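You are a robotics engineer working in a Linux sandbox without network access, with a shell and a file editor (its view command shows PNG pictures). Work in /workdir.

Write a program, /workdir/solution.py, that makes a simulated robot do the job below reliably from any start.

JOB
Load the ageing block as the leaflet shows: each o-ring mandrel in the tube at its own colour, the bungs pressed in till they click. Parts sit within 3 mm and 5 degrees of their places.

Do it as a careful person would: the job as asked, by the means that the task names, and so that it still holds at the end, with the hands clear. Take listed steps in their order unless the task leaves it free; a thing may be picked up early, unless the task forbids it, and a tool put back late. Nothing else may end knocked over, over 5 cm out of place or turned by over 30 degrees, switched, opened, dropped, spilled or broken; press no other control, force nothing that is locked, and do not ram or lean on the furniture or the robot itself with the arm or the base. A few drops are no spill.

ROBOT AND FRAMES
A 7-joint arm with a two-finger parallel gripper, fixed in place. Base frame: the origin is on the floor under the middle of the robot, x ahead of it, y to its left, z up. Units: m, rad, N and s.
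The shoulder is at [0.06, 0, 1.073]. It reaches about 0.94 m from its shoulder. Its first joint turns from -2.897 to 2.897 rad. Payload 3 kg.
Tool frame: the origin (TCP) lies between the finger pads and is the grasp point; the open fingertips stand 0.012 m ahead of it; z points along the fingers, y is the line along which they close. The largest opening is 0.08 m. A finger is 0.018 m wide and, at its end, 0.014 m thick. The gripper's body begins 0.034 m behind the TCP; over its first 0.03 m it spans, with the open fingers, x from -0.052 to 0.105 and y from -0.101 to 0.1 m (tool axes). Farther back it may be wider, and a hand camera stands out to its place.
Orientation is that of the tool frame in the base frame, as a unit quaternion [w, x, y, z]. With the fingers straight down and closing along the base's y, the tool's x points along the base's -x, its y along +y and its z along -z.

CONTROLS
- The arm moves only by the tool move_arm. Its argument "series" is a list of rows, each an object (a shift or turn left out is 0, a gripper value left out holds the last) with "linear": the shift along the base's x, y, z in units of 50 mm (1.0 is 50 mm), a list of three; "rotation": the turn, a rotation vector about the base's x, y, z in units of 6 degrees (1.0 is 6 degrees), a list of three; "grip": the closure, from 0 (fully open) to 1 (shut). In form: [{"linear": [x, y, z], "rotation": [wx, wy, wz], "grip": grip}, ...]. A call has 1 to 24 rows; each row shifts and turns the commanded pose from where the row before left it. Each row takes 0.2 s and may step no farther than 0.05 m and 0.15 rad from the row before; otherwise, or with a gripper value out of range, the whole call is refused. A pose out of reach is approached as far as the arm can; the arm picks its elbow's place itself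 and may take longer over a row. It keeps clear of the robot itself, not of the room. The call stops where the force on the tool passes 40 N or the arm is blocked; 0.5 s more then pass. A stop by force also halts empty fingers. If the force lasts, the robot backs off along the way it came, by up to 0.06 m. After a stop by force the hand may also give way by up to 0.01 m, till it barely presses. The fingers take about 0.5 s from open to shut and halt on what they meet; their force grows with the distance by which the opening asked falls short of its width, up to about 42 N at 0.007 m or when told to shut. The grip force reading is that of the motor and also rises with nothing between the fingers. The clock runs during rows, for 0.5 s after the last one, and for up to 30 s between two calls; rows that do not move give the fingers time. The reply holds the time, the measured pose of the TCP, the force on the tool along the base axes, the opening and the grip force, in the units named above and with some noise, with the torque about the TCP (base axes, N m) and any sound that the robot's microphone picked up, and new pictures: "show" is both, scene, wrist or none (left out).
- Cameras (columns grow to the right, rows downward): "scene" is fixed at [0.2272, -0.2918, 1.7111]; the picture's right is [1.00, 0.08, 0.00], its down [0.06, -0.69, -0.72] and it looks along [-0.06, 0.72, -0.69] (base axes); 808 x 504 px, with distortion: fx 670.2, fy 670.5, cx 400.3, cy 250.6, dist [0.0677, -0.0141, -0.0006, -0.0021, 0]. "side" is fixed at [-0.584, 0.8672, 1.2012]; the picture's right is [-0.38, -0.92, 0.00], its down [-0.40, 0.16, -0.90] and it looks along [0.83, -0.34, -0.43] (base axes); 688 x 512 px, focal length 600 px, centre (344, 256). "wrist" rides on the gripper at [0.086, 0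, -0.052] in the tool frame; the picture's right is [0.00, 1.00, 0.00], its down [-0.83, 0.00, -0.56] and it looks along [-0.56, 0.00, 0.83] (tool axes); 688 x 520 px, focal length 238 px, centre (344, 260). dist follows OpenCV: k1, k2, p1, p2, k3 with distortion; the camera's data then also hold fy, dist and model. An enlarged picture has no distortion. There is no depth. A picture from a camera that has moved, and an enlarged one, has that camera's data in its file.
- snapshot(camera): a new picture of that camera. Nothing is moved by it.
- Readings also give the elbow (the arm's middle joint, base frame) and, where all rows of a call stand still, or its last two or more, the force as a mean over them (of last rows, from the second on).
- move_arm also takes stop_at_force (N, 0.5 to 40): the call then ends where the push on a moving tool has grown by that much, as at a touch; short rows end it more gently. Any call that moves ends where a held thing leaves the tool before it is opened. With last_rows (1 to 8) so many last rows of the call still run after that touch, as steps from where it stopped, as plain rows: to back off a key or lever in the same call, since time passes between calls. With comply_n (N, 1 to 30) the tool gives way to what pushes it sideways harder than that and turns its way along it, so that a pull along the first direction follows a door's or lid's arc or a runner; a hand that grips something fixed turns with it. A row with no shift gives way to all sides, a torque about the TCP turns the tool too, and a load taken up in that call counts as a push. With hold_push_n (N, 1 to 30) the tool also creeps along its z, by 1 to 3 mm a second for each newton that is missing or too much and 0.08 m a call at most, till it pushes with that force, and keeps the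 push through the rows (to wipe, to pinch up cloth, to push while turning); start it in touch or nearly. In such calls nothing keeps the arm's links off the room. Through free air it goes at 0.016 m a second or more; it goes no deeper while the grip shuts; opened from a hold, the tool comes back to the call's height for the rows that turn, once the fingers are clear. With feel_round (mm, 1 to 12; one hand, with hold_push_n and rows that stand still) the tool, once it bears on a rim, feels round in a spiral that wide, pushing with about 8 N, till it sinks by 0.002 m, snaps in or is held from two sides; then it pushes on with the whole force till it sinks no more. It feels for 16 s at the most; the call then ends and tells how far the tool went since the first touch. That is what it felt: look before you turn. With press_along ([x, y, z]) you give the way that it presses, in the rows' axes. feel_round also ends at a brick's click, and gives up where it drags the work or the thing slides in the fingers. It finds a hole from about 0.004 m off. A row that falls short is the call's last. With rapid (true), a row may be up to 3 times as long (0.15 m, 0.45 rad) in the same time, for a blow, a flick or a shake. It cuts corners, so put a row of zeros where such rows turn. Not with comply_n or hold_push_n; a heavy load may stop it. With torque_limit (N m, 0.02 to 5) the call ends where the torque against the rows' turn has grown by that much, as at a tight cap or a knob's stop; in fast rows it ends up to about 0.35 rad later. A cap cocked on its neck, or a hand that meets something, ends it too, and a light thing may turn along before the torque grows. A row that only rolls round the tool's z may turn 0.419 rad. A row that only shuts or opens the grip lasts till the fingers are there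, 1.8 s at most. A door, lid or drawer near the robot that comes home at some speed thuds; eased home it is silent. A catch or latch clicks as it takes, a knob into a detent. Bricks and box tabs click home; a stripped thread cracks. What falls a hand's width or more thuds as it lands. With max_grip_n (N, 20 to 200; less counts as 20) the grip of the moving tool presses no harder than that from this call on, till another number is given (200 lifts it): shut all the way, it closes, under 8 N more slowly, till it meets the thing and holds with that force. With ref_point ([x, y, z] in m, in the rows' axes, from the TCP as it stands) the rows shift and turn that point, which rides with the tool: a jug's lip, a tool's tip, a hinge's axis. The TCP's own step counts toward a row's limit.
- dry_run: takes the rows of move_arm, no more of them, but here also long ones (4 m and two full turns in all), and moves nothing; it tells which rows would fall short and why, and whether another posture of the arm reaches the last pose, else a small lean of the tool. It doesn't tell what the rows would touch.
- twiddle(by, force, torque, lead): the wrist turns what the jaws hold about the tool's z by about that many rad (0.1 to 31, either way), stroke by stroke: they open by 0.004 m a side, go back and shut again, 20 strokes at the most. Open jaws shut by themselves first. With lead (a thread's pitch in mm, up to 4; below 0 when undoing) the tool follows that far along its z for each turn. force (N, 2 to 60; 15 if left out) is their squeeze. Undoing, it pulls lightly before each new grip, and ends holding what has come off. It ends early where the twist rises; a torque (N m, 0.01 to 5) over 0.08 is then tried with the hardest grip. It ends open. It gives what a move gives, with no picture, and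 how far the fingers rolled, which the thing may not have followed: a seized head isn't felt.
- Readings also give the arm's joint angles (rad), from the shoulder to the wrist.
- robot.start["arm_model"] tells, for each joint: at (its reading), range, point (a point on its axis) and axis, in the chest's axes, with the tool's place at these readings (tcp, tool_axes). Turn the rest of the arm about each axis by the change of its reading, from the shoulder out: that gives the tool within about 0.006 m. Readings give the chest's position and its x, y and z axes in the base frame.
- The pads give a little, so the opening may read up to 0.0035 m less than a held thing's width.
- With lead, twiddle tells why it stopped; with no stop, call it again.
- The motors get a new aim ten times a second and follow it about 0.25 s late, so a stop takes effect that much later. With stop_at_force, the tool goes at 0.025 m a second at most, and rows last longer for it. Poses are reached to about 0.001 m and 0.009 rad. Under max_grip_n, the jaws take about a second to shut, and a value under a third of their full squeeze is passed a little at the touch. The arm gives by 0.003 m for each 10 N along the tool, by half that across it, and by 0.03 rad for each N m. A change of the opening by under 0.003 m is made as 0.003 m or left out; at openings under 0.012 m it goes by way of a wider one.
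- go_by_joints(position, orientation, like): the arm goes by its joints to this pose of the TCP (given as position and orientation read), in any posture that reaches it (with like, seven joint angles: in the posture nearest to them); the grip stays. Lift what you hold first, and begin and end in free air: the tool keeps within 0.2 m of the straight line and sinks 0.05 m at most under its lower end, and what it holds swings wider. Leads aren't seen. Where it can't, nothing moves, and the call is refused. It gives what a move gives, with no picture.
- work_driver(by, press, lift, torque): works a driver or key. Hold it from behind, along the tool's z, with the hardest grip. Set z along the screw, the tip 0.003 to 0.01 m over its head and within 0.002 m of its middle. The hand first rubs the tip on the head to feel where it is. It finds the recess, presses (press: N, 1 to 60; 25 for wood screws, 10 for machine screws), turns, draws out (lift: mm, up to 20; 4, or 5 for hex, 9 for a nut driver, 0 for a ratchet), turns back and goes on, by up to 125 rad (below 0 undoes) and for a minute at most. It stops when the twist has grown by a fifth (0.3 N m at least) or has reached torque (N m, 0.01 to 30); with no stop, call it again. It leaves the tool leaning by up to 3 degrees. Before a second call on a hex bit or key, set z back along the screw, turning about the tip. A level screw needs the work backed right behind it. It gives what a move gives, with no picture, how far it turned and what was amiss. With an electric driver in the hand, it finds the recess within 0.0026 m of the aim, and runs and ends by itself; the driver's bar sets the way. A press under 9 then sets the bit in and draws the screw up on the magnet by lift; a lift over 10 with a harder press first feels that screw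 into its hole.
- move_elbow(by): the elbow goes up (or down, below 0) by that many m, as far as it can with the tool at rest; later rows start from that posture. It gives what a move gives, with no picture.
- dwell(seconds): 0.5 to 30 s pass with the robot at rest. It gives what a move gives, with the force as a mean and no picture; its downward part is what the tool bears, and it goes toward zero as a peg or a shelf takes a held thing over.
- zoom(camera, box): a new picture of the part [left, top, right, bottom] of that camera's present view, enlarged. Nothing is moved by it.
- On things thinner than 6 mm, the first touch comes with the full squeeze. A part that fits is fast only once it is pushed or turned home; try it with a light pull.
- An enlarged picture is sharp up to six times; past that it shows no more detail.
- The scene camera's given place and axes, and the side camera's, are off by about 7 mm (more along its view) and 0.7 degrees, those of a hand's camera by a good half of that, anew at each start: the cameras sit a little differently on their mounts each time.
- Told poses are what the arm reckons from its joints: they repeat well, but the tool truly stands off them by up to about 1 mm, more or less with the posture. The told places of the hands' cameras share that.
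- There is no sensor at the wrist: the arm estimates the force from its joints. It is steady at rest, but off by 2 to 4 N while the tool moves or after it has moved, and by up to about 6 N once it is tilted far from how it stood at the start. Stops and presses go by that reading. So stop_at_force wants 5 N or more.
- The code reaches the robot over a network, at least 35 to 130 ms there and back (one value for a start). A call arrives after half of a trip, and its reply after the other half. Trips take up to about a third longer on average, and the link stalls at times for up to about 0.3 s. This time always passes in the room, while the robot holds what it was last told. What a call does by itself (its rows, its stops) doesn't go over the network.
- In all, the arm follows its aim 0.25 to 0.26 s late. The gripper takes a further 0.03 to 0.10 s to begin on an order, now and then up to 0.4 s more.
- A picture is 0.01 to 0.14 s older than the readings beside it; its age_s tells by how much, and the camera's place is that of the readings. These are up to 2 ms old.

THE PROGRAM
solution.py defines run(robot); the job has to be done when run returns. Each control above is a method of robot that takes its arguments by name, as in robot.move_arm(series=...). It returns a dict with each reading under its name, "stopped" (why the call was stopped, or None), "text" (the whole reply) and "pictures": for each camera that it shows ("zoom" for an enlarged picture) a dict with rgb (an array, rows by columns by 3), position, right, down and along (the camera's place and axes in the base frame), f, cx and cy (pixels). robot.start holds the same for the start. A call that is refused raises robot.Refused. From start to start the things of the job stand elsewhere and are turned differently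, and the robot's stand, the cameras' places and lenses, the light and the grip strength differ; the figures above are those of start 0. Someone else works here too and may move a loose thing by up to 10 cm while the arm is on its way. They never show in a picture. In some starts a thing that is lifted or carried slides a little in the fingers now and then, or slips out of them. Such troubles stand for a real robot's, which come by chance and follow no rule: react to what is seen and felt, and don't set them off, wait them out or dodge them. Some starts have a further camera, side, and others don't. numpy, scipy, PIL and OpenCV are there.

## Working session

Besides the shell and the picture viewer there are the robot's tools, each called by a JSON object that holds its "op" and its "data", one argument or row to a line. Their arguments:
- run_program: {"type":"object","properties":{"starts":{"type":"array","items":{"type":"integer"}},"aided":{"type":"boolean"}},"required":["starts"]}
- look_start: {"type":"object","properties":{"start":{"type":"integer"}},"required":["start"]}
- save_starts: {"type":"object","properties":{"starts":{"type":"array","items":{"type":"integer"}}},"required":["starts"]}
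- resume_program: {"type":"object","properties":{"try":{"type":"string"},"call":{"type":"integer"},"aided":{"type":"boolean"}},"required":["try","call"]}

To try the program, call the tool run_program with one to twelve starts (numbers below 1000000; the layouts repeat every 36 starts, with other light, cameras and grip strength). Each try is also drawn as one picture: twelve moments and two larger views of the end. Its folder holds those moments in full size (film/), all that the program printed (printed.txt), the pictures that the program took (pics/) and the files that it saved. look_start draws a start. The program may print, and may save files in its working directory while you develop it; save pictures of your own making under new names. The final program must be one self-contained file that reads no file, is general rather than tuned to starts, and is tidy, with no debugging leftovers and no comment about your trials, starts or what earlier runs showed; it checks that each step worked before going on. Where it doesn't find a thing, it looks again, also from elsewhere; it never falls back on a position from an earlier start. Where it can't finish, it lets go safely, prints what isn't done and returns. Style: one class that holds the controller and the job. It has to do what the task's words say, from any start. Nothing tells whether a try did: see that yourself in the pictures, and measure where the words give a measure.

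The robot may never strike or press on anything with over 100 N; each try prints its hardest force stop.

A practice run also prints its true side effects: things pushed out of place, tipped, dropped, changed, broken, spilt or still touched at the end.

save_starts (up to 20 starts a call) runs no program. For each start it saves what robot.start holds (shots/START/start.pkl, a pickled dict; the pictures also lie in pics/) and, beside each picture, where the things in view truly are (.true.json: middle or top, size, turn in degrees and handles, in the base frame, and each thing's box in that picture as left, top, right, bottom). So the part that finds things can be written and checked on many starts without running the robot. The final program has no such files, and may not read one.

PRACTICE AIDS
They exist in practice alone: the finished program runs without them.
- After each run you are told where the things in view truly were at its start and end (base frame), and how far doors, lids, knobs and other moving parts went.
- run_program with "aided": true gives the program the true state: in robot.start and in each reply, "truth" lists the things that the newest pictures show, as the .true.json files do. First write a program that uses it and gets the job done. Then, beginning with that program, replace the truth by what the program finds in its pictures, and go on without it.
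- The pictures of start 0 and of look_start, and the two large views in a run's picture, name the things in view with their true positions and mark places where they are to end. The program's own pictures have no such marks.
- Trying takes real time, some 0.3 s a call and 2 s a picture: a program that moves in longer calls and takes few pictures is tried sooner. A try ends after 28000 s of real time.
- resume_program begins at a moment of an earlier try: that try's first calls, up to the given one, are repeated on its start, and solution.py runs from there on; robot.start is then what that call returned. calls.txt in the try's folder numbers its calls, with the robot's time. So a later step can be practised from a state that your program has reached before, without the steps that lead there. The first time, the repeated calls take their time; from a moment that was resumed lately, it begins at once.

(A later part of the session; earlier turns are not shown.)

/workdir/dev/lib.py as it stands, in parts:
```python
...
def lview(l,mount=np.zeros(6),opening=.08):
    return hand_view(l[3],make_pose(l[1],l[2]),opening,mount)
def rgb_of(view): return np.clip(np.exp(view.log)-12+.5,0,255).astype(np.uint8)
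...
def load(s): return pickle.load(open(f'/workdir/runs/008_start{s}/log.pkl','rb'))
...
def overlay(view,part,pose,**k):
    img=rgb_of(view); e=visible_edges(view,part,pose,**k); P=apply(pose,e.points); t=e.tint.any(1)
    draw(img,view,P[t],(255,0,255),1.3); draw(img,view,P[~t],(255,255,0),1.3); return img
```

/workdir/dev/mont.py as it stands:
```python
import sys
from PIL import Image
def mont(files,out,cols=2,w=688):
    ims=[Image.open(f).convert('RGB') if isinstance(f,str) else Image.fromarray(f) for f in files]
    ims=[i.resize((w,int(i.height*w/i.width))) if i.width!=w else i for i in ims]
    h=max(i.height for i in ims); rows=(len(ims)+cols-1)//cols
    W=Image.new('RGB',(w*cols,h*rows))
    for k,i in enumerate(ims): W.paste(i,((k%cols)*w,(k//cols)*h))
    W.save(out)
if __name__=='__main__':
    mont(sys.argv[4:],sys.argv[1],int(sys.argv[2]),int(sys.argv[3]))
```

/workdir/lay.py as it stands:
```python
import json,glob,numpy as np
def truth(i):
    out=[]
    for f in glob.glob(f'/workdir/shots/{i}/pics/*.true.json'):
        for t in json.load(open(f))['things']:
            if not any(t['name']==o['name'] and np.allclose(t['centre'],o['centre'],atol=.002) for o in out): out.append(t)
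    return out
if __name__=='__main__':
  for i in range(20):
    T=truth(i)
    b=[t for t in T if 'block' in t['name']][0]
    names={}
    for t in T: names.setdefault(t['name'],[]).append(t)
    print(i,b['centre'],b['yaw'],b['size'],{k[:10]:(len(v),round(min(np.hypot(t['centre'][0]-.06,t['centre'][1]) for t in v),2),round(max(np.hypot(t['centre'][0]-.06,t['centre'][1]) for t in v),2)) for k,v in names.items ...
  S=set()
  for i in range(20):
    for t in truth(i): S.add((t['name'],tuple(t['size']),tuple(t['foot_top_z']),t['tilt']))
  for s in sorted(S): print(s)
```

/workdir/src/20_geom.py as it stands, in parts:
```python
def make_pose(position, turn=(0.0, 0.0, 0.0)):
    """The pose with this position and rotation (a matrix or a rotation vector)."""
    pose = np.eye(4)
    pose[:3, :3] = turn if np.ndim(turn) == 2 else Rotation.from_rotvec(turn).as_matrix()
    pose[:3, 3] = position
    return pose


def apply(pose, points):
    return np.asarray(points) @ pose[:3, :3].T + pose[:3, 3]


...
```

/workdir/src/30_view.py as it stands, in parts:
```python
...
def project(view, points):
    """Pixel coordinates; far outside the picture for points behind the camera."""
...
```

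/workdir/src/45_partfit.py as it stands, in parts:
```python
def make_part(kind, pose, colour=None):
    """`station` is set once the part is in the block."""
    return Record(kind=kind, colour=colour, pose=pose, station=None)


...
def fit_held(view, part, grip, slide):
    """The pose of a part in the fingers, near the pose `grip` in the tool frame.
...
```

```bash
cd /workdir && cut -c1-220 runs/006_start0/printed.txt | head -90; echo ------; cut -c1-260 runs/007_start0/printed.txt | head -50; ls runs/007_start0
```

```text
go [0.1  0.55 1.  ] err mm [-0.2 -0.4 -0.4] rot [-0.0026 -0.0037  0.0022] F [0.3, -0.6, 1.2] w 0.0799 t 2.4 None
small 0.2 [0. 0. 0.] [0. 0. 0.]
small 0.2 [0. 0. 0.] [0. 0. 0.]
small 0.2 [1.  0.2 0.2] [0.9 0.2 0.2]
small 0.2 [0. 0. 0.] [0. 0. 0.]
small -0.2 [0. 0. 0.] [0. 0. 0.]
small -0.2 [0. 0. 0.] [0. 0. 0.]
small -0.5 [-1.  -0.2 -0.1] [-0.9 -0.2 -0.1]
small 0.5 [0. 0. 0.] [0. 0. 0.]
small 1 [1.4 0.2 0.1] [1.3 0.2 0. ]
small -1 [-1.1 -0.1 -0.2] [-1.  -0.1 -0.1]
small 0 [0. 0. 0.] [0. 0. 0.]
small 0 [0. 0. 0.] [0. 0. 0.]
go [0.0187 0.5732 0.93  ] err mm [-0.2  0.5  0.1] rot [ 0.0053  0.0029 -0.004 ] F [-2.5, -1.1, 0.2] w 0.0599 t 28.1 None
go [0.0187 0.5732 0.837 ] err mm [-0.2 -0.9  0.6] rot [-0.0019  0.0035  0.0032] F [0.1, 0.8, 0.9] w 0.0599 t 29.3 None
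go [0.0187 0.5732 0.807 ] err mm [0.4 0.5 0.3] rot [-0.0026 -0.0037 -0.004 ] F [0.2, 0.4, 0.4] w 0.0599 t 31.6 None
grip 0.0297 41.7 [0.4, 0.4, 0.4] 34.1
go [0.0187 0.5732 0.892 ] err mm [ 0.1 -0.2 -0.1] rot [ 0.0019 -0.0035  0.0032] F [-2.1, -0.4, -1.0] w 0.0297 t 36.7 None
go [0.2341 0.6162 0.892 ] err mm [0.4 0.5 0.4] rot [-0.0011  0.0062 -0.0023] F [-1.3, -0.5, -0.8] w 0.0297 t 39.9 None
go [0.2341 0.6162 0.867 ] err mm [-1.  -0.  -0.1] rot [ 0.001  -0.0018 -0.0023] F [-0.7, -0.5, 0.1] w 0.0297 t 42.1 None
go [0.2341 0.6162 0.867 ] err mm [-0.3  0.2  0. ] rot [ 0.0027 -0.0008  0.0005] F [-0.4, -0.6, 0.1] w 0.0297 t 44.0 None
go [0.2341 0.6162 0.867 ] err mm [-0.3  0.2  0. ] rot [ 0.0027 -0.0008  0.0005] F [-0.4, -0.6, 0.1] w 0.0297 t 46.0 None
go [0.2341 0.6162 0.81  ] err mm [ 0.6  0.4 11.9] rot [-0.008  -0.0021  0.0005] F [-0.3, 0.6, 3.6] w 0.0295 t 50.8 stopped in row 14: the force on the tool changed by as much as was asked; the commanded pose now lies on 
["stopped in row 14: the force on the tool changed by as much as was asked; the commanded pose now lies on the row's line, as far along as the tool got"]
[0.2347 0.6166 0.8219] [-0.1, 0.3, 3.2]
grip 0.0596 0.0 [0.1, 0.5, 3.3] 53.2
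['mean force: [-0.08, 0.45, 3.27]']
go [0.2341 0.6162 0.8619] err mm [-0.2 -1.  -0.7] rot [0.     0.     0.0005] F [-2.3, 0.5, 0.6] w 0.0596 t 54.2 None
[{'name': 'ageing tube', 'centre': [0.234, 0.616, 0.788], 'size': [0.03, 0.03, 0.085], 'yaw': -114.0, 'tilt': 0, 'foot_top_z': [0.745, 0.83]}]
go [0.2341 0.6162 0.93  ] err mm [ 0.4 -0.2  0.8] rot [-0.001   0.0018  0.0005] F [-1.8, -0.9, -0.6] w 0.0596 t 56.6 None
go [0.3847 0.3588 0.93  ] err mm [-0.1  0.2 -0.2] rot [ 0.      0.     -0.0023] F [-1.1, 0.0, 0.8] w 0.0396 t 59.0 None
go [0.3847 0.3588 0.821 ] err mm [-0.2  0.8 -0.8] rot [ 0.0018  0.001  -0.004 ] F [-1.0, -0.7, -0.4] w 0.0396 t 60.2 None
go [0.3847 0.3588 0.791 ] err mm [-0.2  0.6 -0.3] rot [ 0.001  -0.0018 -0.0023] F [0.2, 1.3, 1.5] w 0.0396 t 62.4 None
grip 0.013 41.6 [0.1, 1.2, 1.3] 64.8
go [0.3847 0.3588 0.913 ] err mm [ 0.6 -0.9  0.2] rot [ 0.001  -0.0018 -0.0023] F [0.3, -0.8, 0.4] w 0.013 t 67.5 None
go [0.2341 0.6162 0.913 ] err mm [ 0.7 -0.   0.1] rot [0.0035 0.0019 0.0049] F [-0.2, -0.1, 1.3] w 0.013 t 71.1 None
go [0.2341 0.6162 0.888 ] err mm [ 0.4 -0.2  0.4] rot [-0.0018 -0.001   0.0032] F [-1.5, -0.5, 1.5] w 0.013 t 73.3 None
go [0.2341 0.6162 0.888 ] err mm [ 0.4 -0.   0.2] rot [-0.0018 -0.001   0.0032] F [-1.3, -0.2, 1.6] w 0.013 t 75.3 None
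go [0.2341 0.6162 0.888 ] err mm [ 0.2 -0.1  0. ] rot [ 0.0018  0.001  -0.0023] F [-1.2, -0.5, 1.6] w 0.013 t 77.2 None
go [0.2341 0.6162 0.836 ] err mm [-0.3  0.5  6.3] rot [ 0.0018  0.001  -0.0023] F [-0.6, -1.0, 2.3] w 0.013 t 81.9 stopped in row 13: the force on the tool changed by as much as was asked; the commanded pose now lies on 
["stopped in row 13: the force on the tool changed by as much as was asked; the commanded pose now lies on the row's line, as far along as the tool got"]
[0.2339 0.6167 0.8423] [-0.8, -0.9, 2.2]
grip 0.04 0.1 [-0.9, -1.3, 1.7] 84.3
['mean force: [-0.84, -1.12, 1.9]']
go [0.2341 0.6162 0.8822] err mm [ 0.6 -0.2  0.1] rot [ 0.0018  0.001  -0.0023] F [-1.3, -0.1, 0.1] w 0.04 t 85.3 None
[{'name': 'ageing tube', 'centre': [0.233, 0.617, 0.787], 'size': [0.03, 0.03, 0.085], 'yaw': -112.0, 'tilt': 0, 'foot_top_z': [0.745, 0.83]}, {'name': 'o-ring mandrel', 'centre': [0.233, 0.617, 0.781], 'size': [0.024, 0
go [0.2341 0.6162 0.93  ] err mm [-0.5 -0.5  0.7] rot [-0.001   0.0018  0.0049] F [-0.9, -0.7, -0.3] w 0.04 t 87.7 None
go [0.141 0.424 0.93 ] err mm [ 0.8 -0.2 -0.4] rot [-0.007  -0.0038 -0.0023] F [0.0, -0.7, 1.1] w 0.0551 t 89.6 None
go [0.141  0.424  0.7795] err mm [-0.6  0.1 -0.5] rot [ 0.0029 -0.0053 -0.0023] F [-0.2, -0.4, 1.7] w 0.0551 t 91.0 None
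go [0.141  0.424  0.7495] err mm [-0.2  0.3  0.4] rot [ 0.0016  0.0054 -0.0023] F [0.1, -0.2, 0.5] w 0.0551 t 93.2 None
grip 0.0263 39.8 [0.1, -0.4, 0.3] 96.1
go [0.141  0.424  0.8715] err mm [-0.6 -0.1 -0.1] rot [ 0.0037 -0.0026  0.0049] F [0.3, -0.8, 1.0] w 0.0263 t 98.9 None
go [0.2341 0.6162 0.8715] err mm [ 0.4 -0.2 -0.6] rot [-0.001   0.0018 -0.0023] F [-0.1, -1.8, -0.2] w 0.0263 t 102.3 None
go [0.2341 0.6162 0.8465] err mm [-0.   0.1  1.4] rot [ 0.0002 -0.0045 -0.0023] F [-0.5, -0.3, 4.3] w 0.0319 t 105.0 None
go [0.2341 0.6162 0.8465] err mm [-0.1  0.4  1.1] rot [-0.0019  0.0035  0.0049] F [-0.5, -0.9, 5.2] w 0.032 t 107.0 None
go [0.2341 0.6162 0.8465] err mm [0.1 0.2 0.3] rot [-0.0046  0.0043 -0.0023] F [-0.8, 0.2, 7.4] w 0.032 t 108.9 None
go [0.2341 0.6162 0.825 ] err mm [-0.1 -0.2 18.5] rot [-0.0037  0.0026 -0.004 ] F [-0.8, 0.8, 3.0] w 0.032 t 111.5 stopped in row 3: the force on the tool changed by as much as was asked; the commanded pose now lies on t
["stopped in row 3: the force on the tool changed by as much as was asked; the commanded pose now lies on the row's line, as far along as the tool got"]
[0.2339 0.6161 0.8436] [-1.3, 1.0, 1.9]
[0.2339 0.6162 0.8436] [-1.2, 0.7, 4.0] None []
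[0.234  0.6165 0.8435] [-1.3, 0.0, 7.8] None []
[0.234  0.6164 0.8435] [-1.6, 0.8, 9.4] None []
[0.2343 0.617  0.8435] [-2.1, -0.2, 13.4] None []
[0.2344 0.6172 0.8435] [-2.3, -1.5, 15.6] None []
[0.2342 0.6175 0.8434] [-3.1, -3.5, 19.6] None []
[0.2342 0.6172 0.843 ] [-2.5, -2.1, 20.7] None []
[0.2341 0.6176 0.8426] [-2.7, -2.0, 22.1] None []
[0.2341 0.6176 0.8423] [-3.0, -2.5, 23.7] None []
[0.2343 0.6176 0.8419] [-3.3, -3.6, 26.6] None []
grip 0.0551 0.0 [-2.2, 0.5, 0.7] 123.1
['mean force: [-2.21, 0.45, 0.87]']
go [0.2341 0.6162 0.8828] err mm [ -0.   -1.  -13.9] rot [ 0.0064 -0.0034 -0.004 ] F [-2.5, -1.0, 1.4] w 0.0551 t 124.2 None
[{'name': 'ageing tube', 'centre': [0.234, 0.617, 0.787], 'size': [0.03, 0.03, 0.085], 'yaw': -119.0, 'tilt': 0, 'foot_top_z': [0.745, 0.83]}, {'name': 'o-ring mandrel', 'centre': [0.234, 0.616, 0.781], 'size': [0.024, 0
go [0.2341 0.6162 0.93  ] err mm [ 0.6 -0.6 -0.3] rot [-0.0008 -0.0027  0.0049] F [-0.4, 0.3, 0.5] w 0.0551 t 126.7 None
go [0.2737 0.4645 0.93  ] err mm [-0.1  1.1  0.2] rot [-0.0006  0.0019 -0.0004] F [-1.1, -1.3, 2.7] w 0.0301 t 128.9 None
go [0.2737 0.4645 0.818 ] err mm [-0.3 -0.2  0.3] rot [ 0.0025 -0.0013  0.0015] F [-2.2, -1.5, 0.8] w 0.0301 t 130.1 None
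go [0.2737 0.4645 0.788 ] err mm [ 0.6 -0.2 -0.1] rot [ 0.0025 -0.0013 -0.0004] F [-1.0, -0.3, 2.7] w 0.0301 t 133.1 None
grip 0.0077 41.6 [-1.4, -0.8, 2.9] 135.4
go [0.2737 0.4645 0.916 ] err mm [-0.1 -0.5  0.5] rot [ 0.      0.     -0.0004] F [-0.1, -0.7, 1.2] w 0.0077 t 138.2 None
go [0.2341 0.6162 0.916 ] err mm [ 0.3  0.5 -0.8] rot [0.     0.     0.0032] F [0.0, -0.2, 1.1] w 0.0077 t 141.0 None
go [0.2341 0.6162 0.891 ] err mm [-0.8  0.5  1.1] rot [-0.001   0.0018 -0.004 ] F [-0.9, -0.1, 0.6] w 0.0077 t 143.2 None
go [0.2341 0.6162 0.891 ] err mm [0.5 0.3 0. ] rot [-0.0018 -0.001  -0.004 ] F [-1.0, -0.2, 0.8] w 0.0077 t 145.2 None
go [0.2341 0.6162 0.891 ] err mm [ 0.5  0.2 -0.2] rot [-0.0018 -0.001   0.0049] F [-1.0, -0.2, 1.1] w 0.0077 t 147.1 None
go [0.2341 0.6162 0.868 ] err mm [ 0.3  0.6 15. ] rot [-0.0018 -0.001   0.0049] F [-2.5, -1.2, 2.1] w 0.0077 t 150.0 stopped in row 5: the force on the tool changed by as much as was asked; the commanded pose now lies on
["stopped in row 5: the force on the tool changed by as much as was asked; the commanded pose now lies on the row's line, as far along as the tool got"]
[0.2332 0.616  0.8831] [-2.2, -1.4, 1.0]
grip 0.0297 0.0 [-2.3, -1.2, 0.8] 152.4
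['mean force: [-2.24, -1.18, 0.91]']
go [0.2341 0.6162 0.923 ] err mm [ 0.4 -0.  -0.5] rot [-0.0018 -0.001  -0.0023] F [-1.3, -0.7, 0.6] w 0.0297 t 153.4 None
[{'name': 'ageing tube', 'centre': [0.234, 0.616, 0.787], 'size': [0.03, 0.03, 0.085], 'yaw': -119.0, 'tilt': 0, 'foot_top_z': [0.745, 0.83]}, {'name': 'o-ring mandrel', 'centre': [0.234, 0.615, 0.781], 'size': [0.024, 0
------
[0.2346 0.6178 0.8372] [-2.7, -0.8, 20.5] None ['heard: snap'] []
[0.2346 0.6179 0.8372] [-3.4, -2.7, 25.2] None [] []
[0.2344 0.6179 0.8372] [-2.4, -2.3, 26.6] None [] []
[0.2345 0.618  0.8371] [-3.9, -3.6, 28.7] None [] []
[0.2345 0.6181 0.8369] [-2.7, -4.4, 32.3] None [] []
[0.2343 0.6185 0.8365] [-2.7, -4.6, 33.1] None [] []
[0.2343 0.6186 0.8365] [-3.1, -6.5, 36.8] None [] []
[0.2343 0.6185 0.8364] [-3.1, -5.4, 40.2] None [] []
[0.2344 0.6187 0.8369] [-3.8, -2.9, 7.3] stopped in row 1: the force on the tool passed its limit at 43 N (the readings are from after the stop); the commanded pose is now the measured one ['stops so far: 1, the hardest at 43 N', 'stopped in row 1: the force o
[('tube', [0.745, 0.831], 1), ('drel', [0.749, 0.814], 1), ('bung', [0.818, 0.843], 1)]
t: 129.4
position: [0.2344, 0.6188, 0.8369]
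orientation: [0.003, -0.478, 0.878, -0.001]
force: [-3.3, -2.9, 7.1]
mean force: [-3.29, -2.86, 7.1]
moment: [-0.39, -0.16, 0.13]
grip_width: 0.032
finger_force: 41.4
joint angles: [0.764, 0.702, 0.578, 1.829, -0.541, 0.77, 0.637]
elbow: [0.214, 0.21, 1.27]
joints allow a turn about the tool's z of: [2.269, -4.538]
chest position: [0.0001, -0.0, 1.073]
chest axes: [[1.0, 0.0, 0.0001], [0.0, 1.0, 0.0002], [-0.0001, -0.0002, 1.0]]
stops so far: 1, the hardest at 43 N
calls.txt
film
film.png
pics
printed.txt
solution.py
```

```bash
cd /workdir/dev && cat t8.py; python3 - <<'EOF'
from lib import *
L=pickle.load(open('/workdir/runs/006_start0/log.pkl','rb'))
print([(l[0],l[3]['rgb'].shape[:2]) for l in L if l[3] is not None and isinstance(l[3],dict)])
EOF
```

```text
exec(open('/workdir/dev/lib.py').read())
import time
cal=pickle.load(open('dev/cal.pkl','rb')); ims=[]
for s in SETS:
    L=load(s); m,B=cal[s]; out=f'{s:2d}'
    for l in L:
        if l[0][0]!='hover': continue
        t=l[0][1]; p=truth_parts([t])[0]; p.pose[2,3]+=B[2,3]-.785; true=p.pose.copy(); p.pose[:2,3]+=[.002,-.003]
        v=lview(l,m); t0=time.time(); fl=p.pose[2,3]+(.018 if p.kind=='pipe' or t['foot_top_z'][0]>.731 else -.01)
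        P,sup=fit_standing(v,p,.006,floor=fl,rise=.001)
        out+=f' {p.kind[0]} {sup:.2f} {((P-true)[:3,3]*1e3).round(1)}'
        if s in(37,5): ims.append(overlay(v,p,P,floor=fl))
    print(out,round(time.time()-t0,2))
L=pickle.load(open('runs/006_start0/log.pkl','rb'))
m=np.load('dev/x0.npy')[:6]; m[0]=.0009; m[2]=-.0052
for tag,kind,Lg,w in (('tube','tube',.077,.0296),('mand','mandrel',.061,.013),('bung','bung',.0195,.0263),('pipe','pipe',.053,.0077)):
    for l in L:
        if l[0] in [tag+x for x in('_shut','_up','_over','_near')] and l[3]['f']>300:
            v=lview(l,m,.032 if l[0]=='bung_near' else w); p=make_part(kind,None,'blue'); g=make_pose([0,0,Lg],[np.pi,0,0]); t0=time.time()
            P,sup=fit_held(v,p,g,.006); G=np.linalg.inv(v.tool)@P
            print(l[0],round(sup,2),'foot',(G[:3,3]*1e3).round(1),'top',(apply(G,[0,0,KINDS[kind].length])*1e3).round(1),round(time.time()-t0,2))
            if l[0][-4:] in('over',) or l[0] in('tube_up','pipe_up'): ims.append(overlay(v,p,P,squash=min(1,(v.opening+.001)/.033) if kind=='bung' else 1))
mont(ims,'pics/a.png',4,460)
[('tube_pre', (520, 688)), ('tube_pre', (520, 688)), ('tube_at', (520, 688)), ('tube_at', (520, 688)), ('tube_shut', (520, 688)), ('tube_shut', (520, 688)), ('tube_up', (520, 688)), ('tube_up', (520, 688)), ('tube_over', (520, 688)), ('tube_over', (520, 688)), ('tube_near', (520, 688)), ('tube_near', (520, 688)), ('tube_in', (520, 688)), ('tube_in', (520, 688)), ('tube_done', (520, 688)), ('tube_done', (520, 688)), ('mand_pre', (520, 688)), ('mand_pre', (520, 688)), ('mand_at', (520, 688)), ('mand_at', (520, 688)), ('mand_shut', (520, 688)), ('mand_shut', (520, 688)), ('mand_up', (520, 688)), ('mand_up', (520, 688)), ('mand_over', (520, 688)), ('mand_over', (520, 688)), ('mand_near', (520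, 688)), ('mand_near', (520, 688)), ('mand_in', (520, 688)), ('mand_in', (520, 688)), ('mand_done', (520, 688)), ('mand_done', (520, 688)), ('bung_pre', (520, 688)), ('bung_pre', (520, 688)), ('bung_at', (520, 688)), ('bung_at', (520, 688)), ('bung_shut', (520, 688)), ('bung_shut', (520, 688)), ('bung_up', (520, 688)), ('bung_up', (520, 688)), ('bung_over', (520, 688)), ('bung_over', (520, 688)), ('bung_near', (520, 688)), ('bung_near', (520, 688)), ('bung_in', (520, 688)), ('bung_in', (520, 688)), ('bung_done', (520, 688)), ('bung_done', (520, 688)), ('pipe_pre', (520, 688)), ('pipe_pre', (520, 688)), ('pipe_at', (520, 688)), ('pipe_at', (520, 688)), ('pipe_shut', (520, 688)), ('pipe_shut', (520, 688)), ('pipe_up', (520, 688)), ('pipe_up', (520, 688)), ('pipe_over', (520, 688)), ('pipe_over', (520, 688)), ('pipe_near', (520, 688)), ('pipe_near', (520, 688)), ('pipe_in', (520, 688)), ('pipe_in', (520, 688)), ('pipe_done', (520, 688)), ('pipe_done', (520, 688))]
```

```bash
cd /workdir/dev && cat > t14.py <<'EOF'
from lib import *
L=pickle.load(open('/workdir/runs/006_start0/log.pkl','rb'))
m=np.load('x0.npy')[:6]; m[0]=.0009; m[2]=-.0052
ims=[]
for tag,kind,Lg,w in (('pipe','pipe',.053,.0077),('mand','mandrel',.061,.013)):
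    for l in L:
        if l[0] in [tag+x for x in('_up','_over','_near')] and l[3]['f']>300:
            v=lview(l,m,w); p=make_part(kind,None,'blue'); g=make_pose([0,0,Lg],[np.pi,0,0])
            P,sup=fit_held(v,p,g,.003); G=np.linalg.inv(v.tool)@P
            print(l[0],l[3]['f'],round(sup,2),'foot',(G[:3,3]*1e3).round(1),'top',(apply(G,[0,0,KINDS[kind].length])*1e3).round(1))
            if l[0][-2:]=='up':
                c=project(v,apply(P,[0,0,.033])).astype(int)
                for im in (rgb_of(v),overlay(v,p,P)):
                    ims.append(cv2.resize(np.ascontiguousarray(im[max(c[1]-130,0):c[1]+200,c[0]-85:c[0]+85]),None,fx=3,fy=3,interpolation=cv2.INTER_CUBIC))
mont(ims,'/workdir/pics/a.png',4,510)
EOF
python3 t14.py
```

```text
pipe_up 657.2 0.84 foot [-1.6  0.  55.1] top [-4.7  0.  -6.9]
pipe_over 591.2 0.77 foot [ 0.2  0.1 52. ] top [  0.5   0.1 -10. ]
pipe_near 706.1 0.64 foot [-1.1  0.2 50.8] top [  2.1   0.2 -11.1]
mand_up 608.7 0.73 foot [-0.7 -0.3 60.1] top [-0.4 -0.3 -3.9]
mand_over 551.6 0.68 foot [-1.  -0.  60.9] top [-1.  -0.  -3.1]
mand_near 660.8 0.74 foot [-0.4 -0.1 61.2] top [-1.8 -0.1 -2.8]
```

View /workdir/pics/a.png

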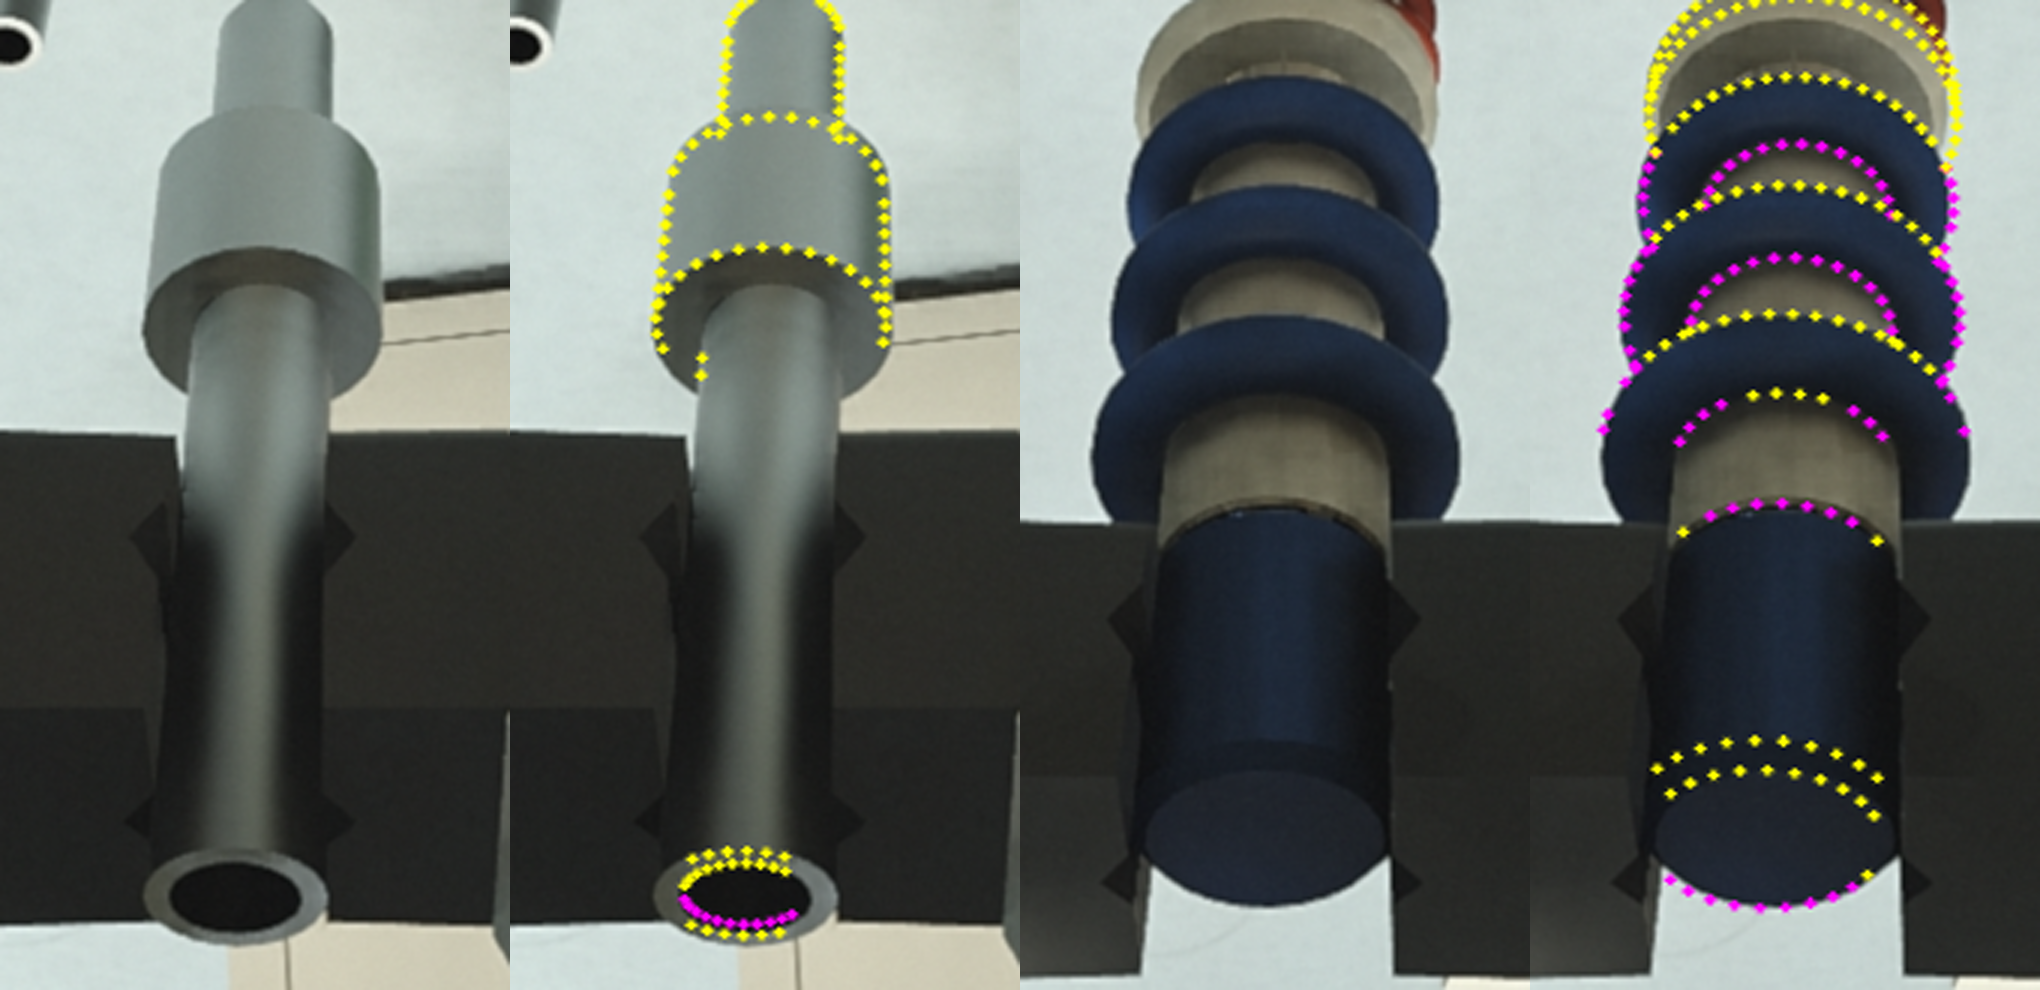

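```bash
cd /workdir && df -h . | tail -1; du -sh runs/*| tail -4; head -12 runs/006_start0/calls.txt; ls runs/006_start0/pics | head; cat runs/006_start0/pics/$(ls runs/006_start0/pics | grep zoom | grep json | head -1)
```

```text
/dev/vda        252G  2.2G   80G   3% /
44M	runs/008_start4
47M	runs/008_start5
44M	runs/008_start6
45M	runs/008_start7
1 2.4 s move_arm
2 3.5 s dwell
3 4.3 s move_arm
4 5.5 s dwell
5 6.3 s move_arm
6 7.4 s dwell
7 8.2 s move_arm
8 9.3 s dwell
9 10.2 s move_arm
10 11.3 s dwell
11 12.1 s move_arm
12 13.2 s dwell
000_scene.json
000_scene.png
000_side.json
000_side.png
000_wrist.json
000_wrist.png
035_wrist.json
035_wrist.png
036_zoom.json
036_zoom.png
{"position": [-0.0298, 0.5001, 0.8892], "right": [-0.8361, 0.5487, -0.0006], "down": [0.4522, 0.6894, 0.5659], "along": [0.3109, 0.4729, -0.8245], "f": 646.9, "cx": 345.4, "cy": 242.3, "age_s": 0.047}
```

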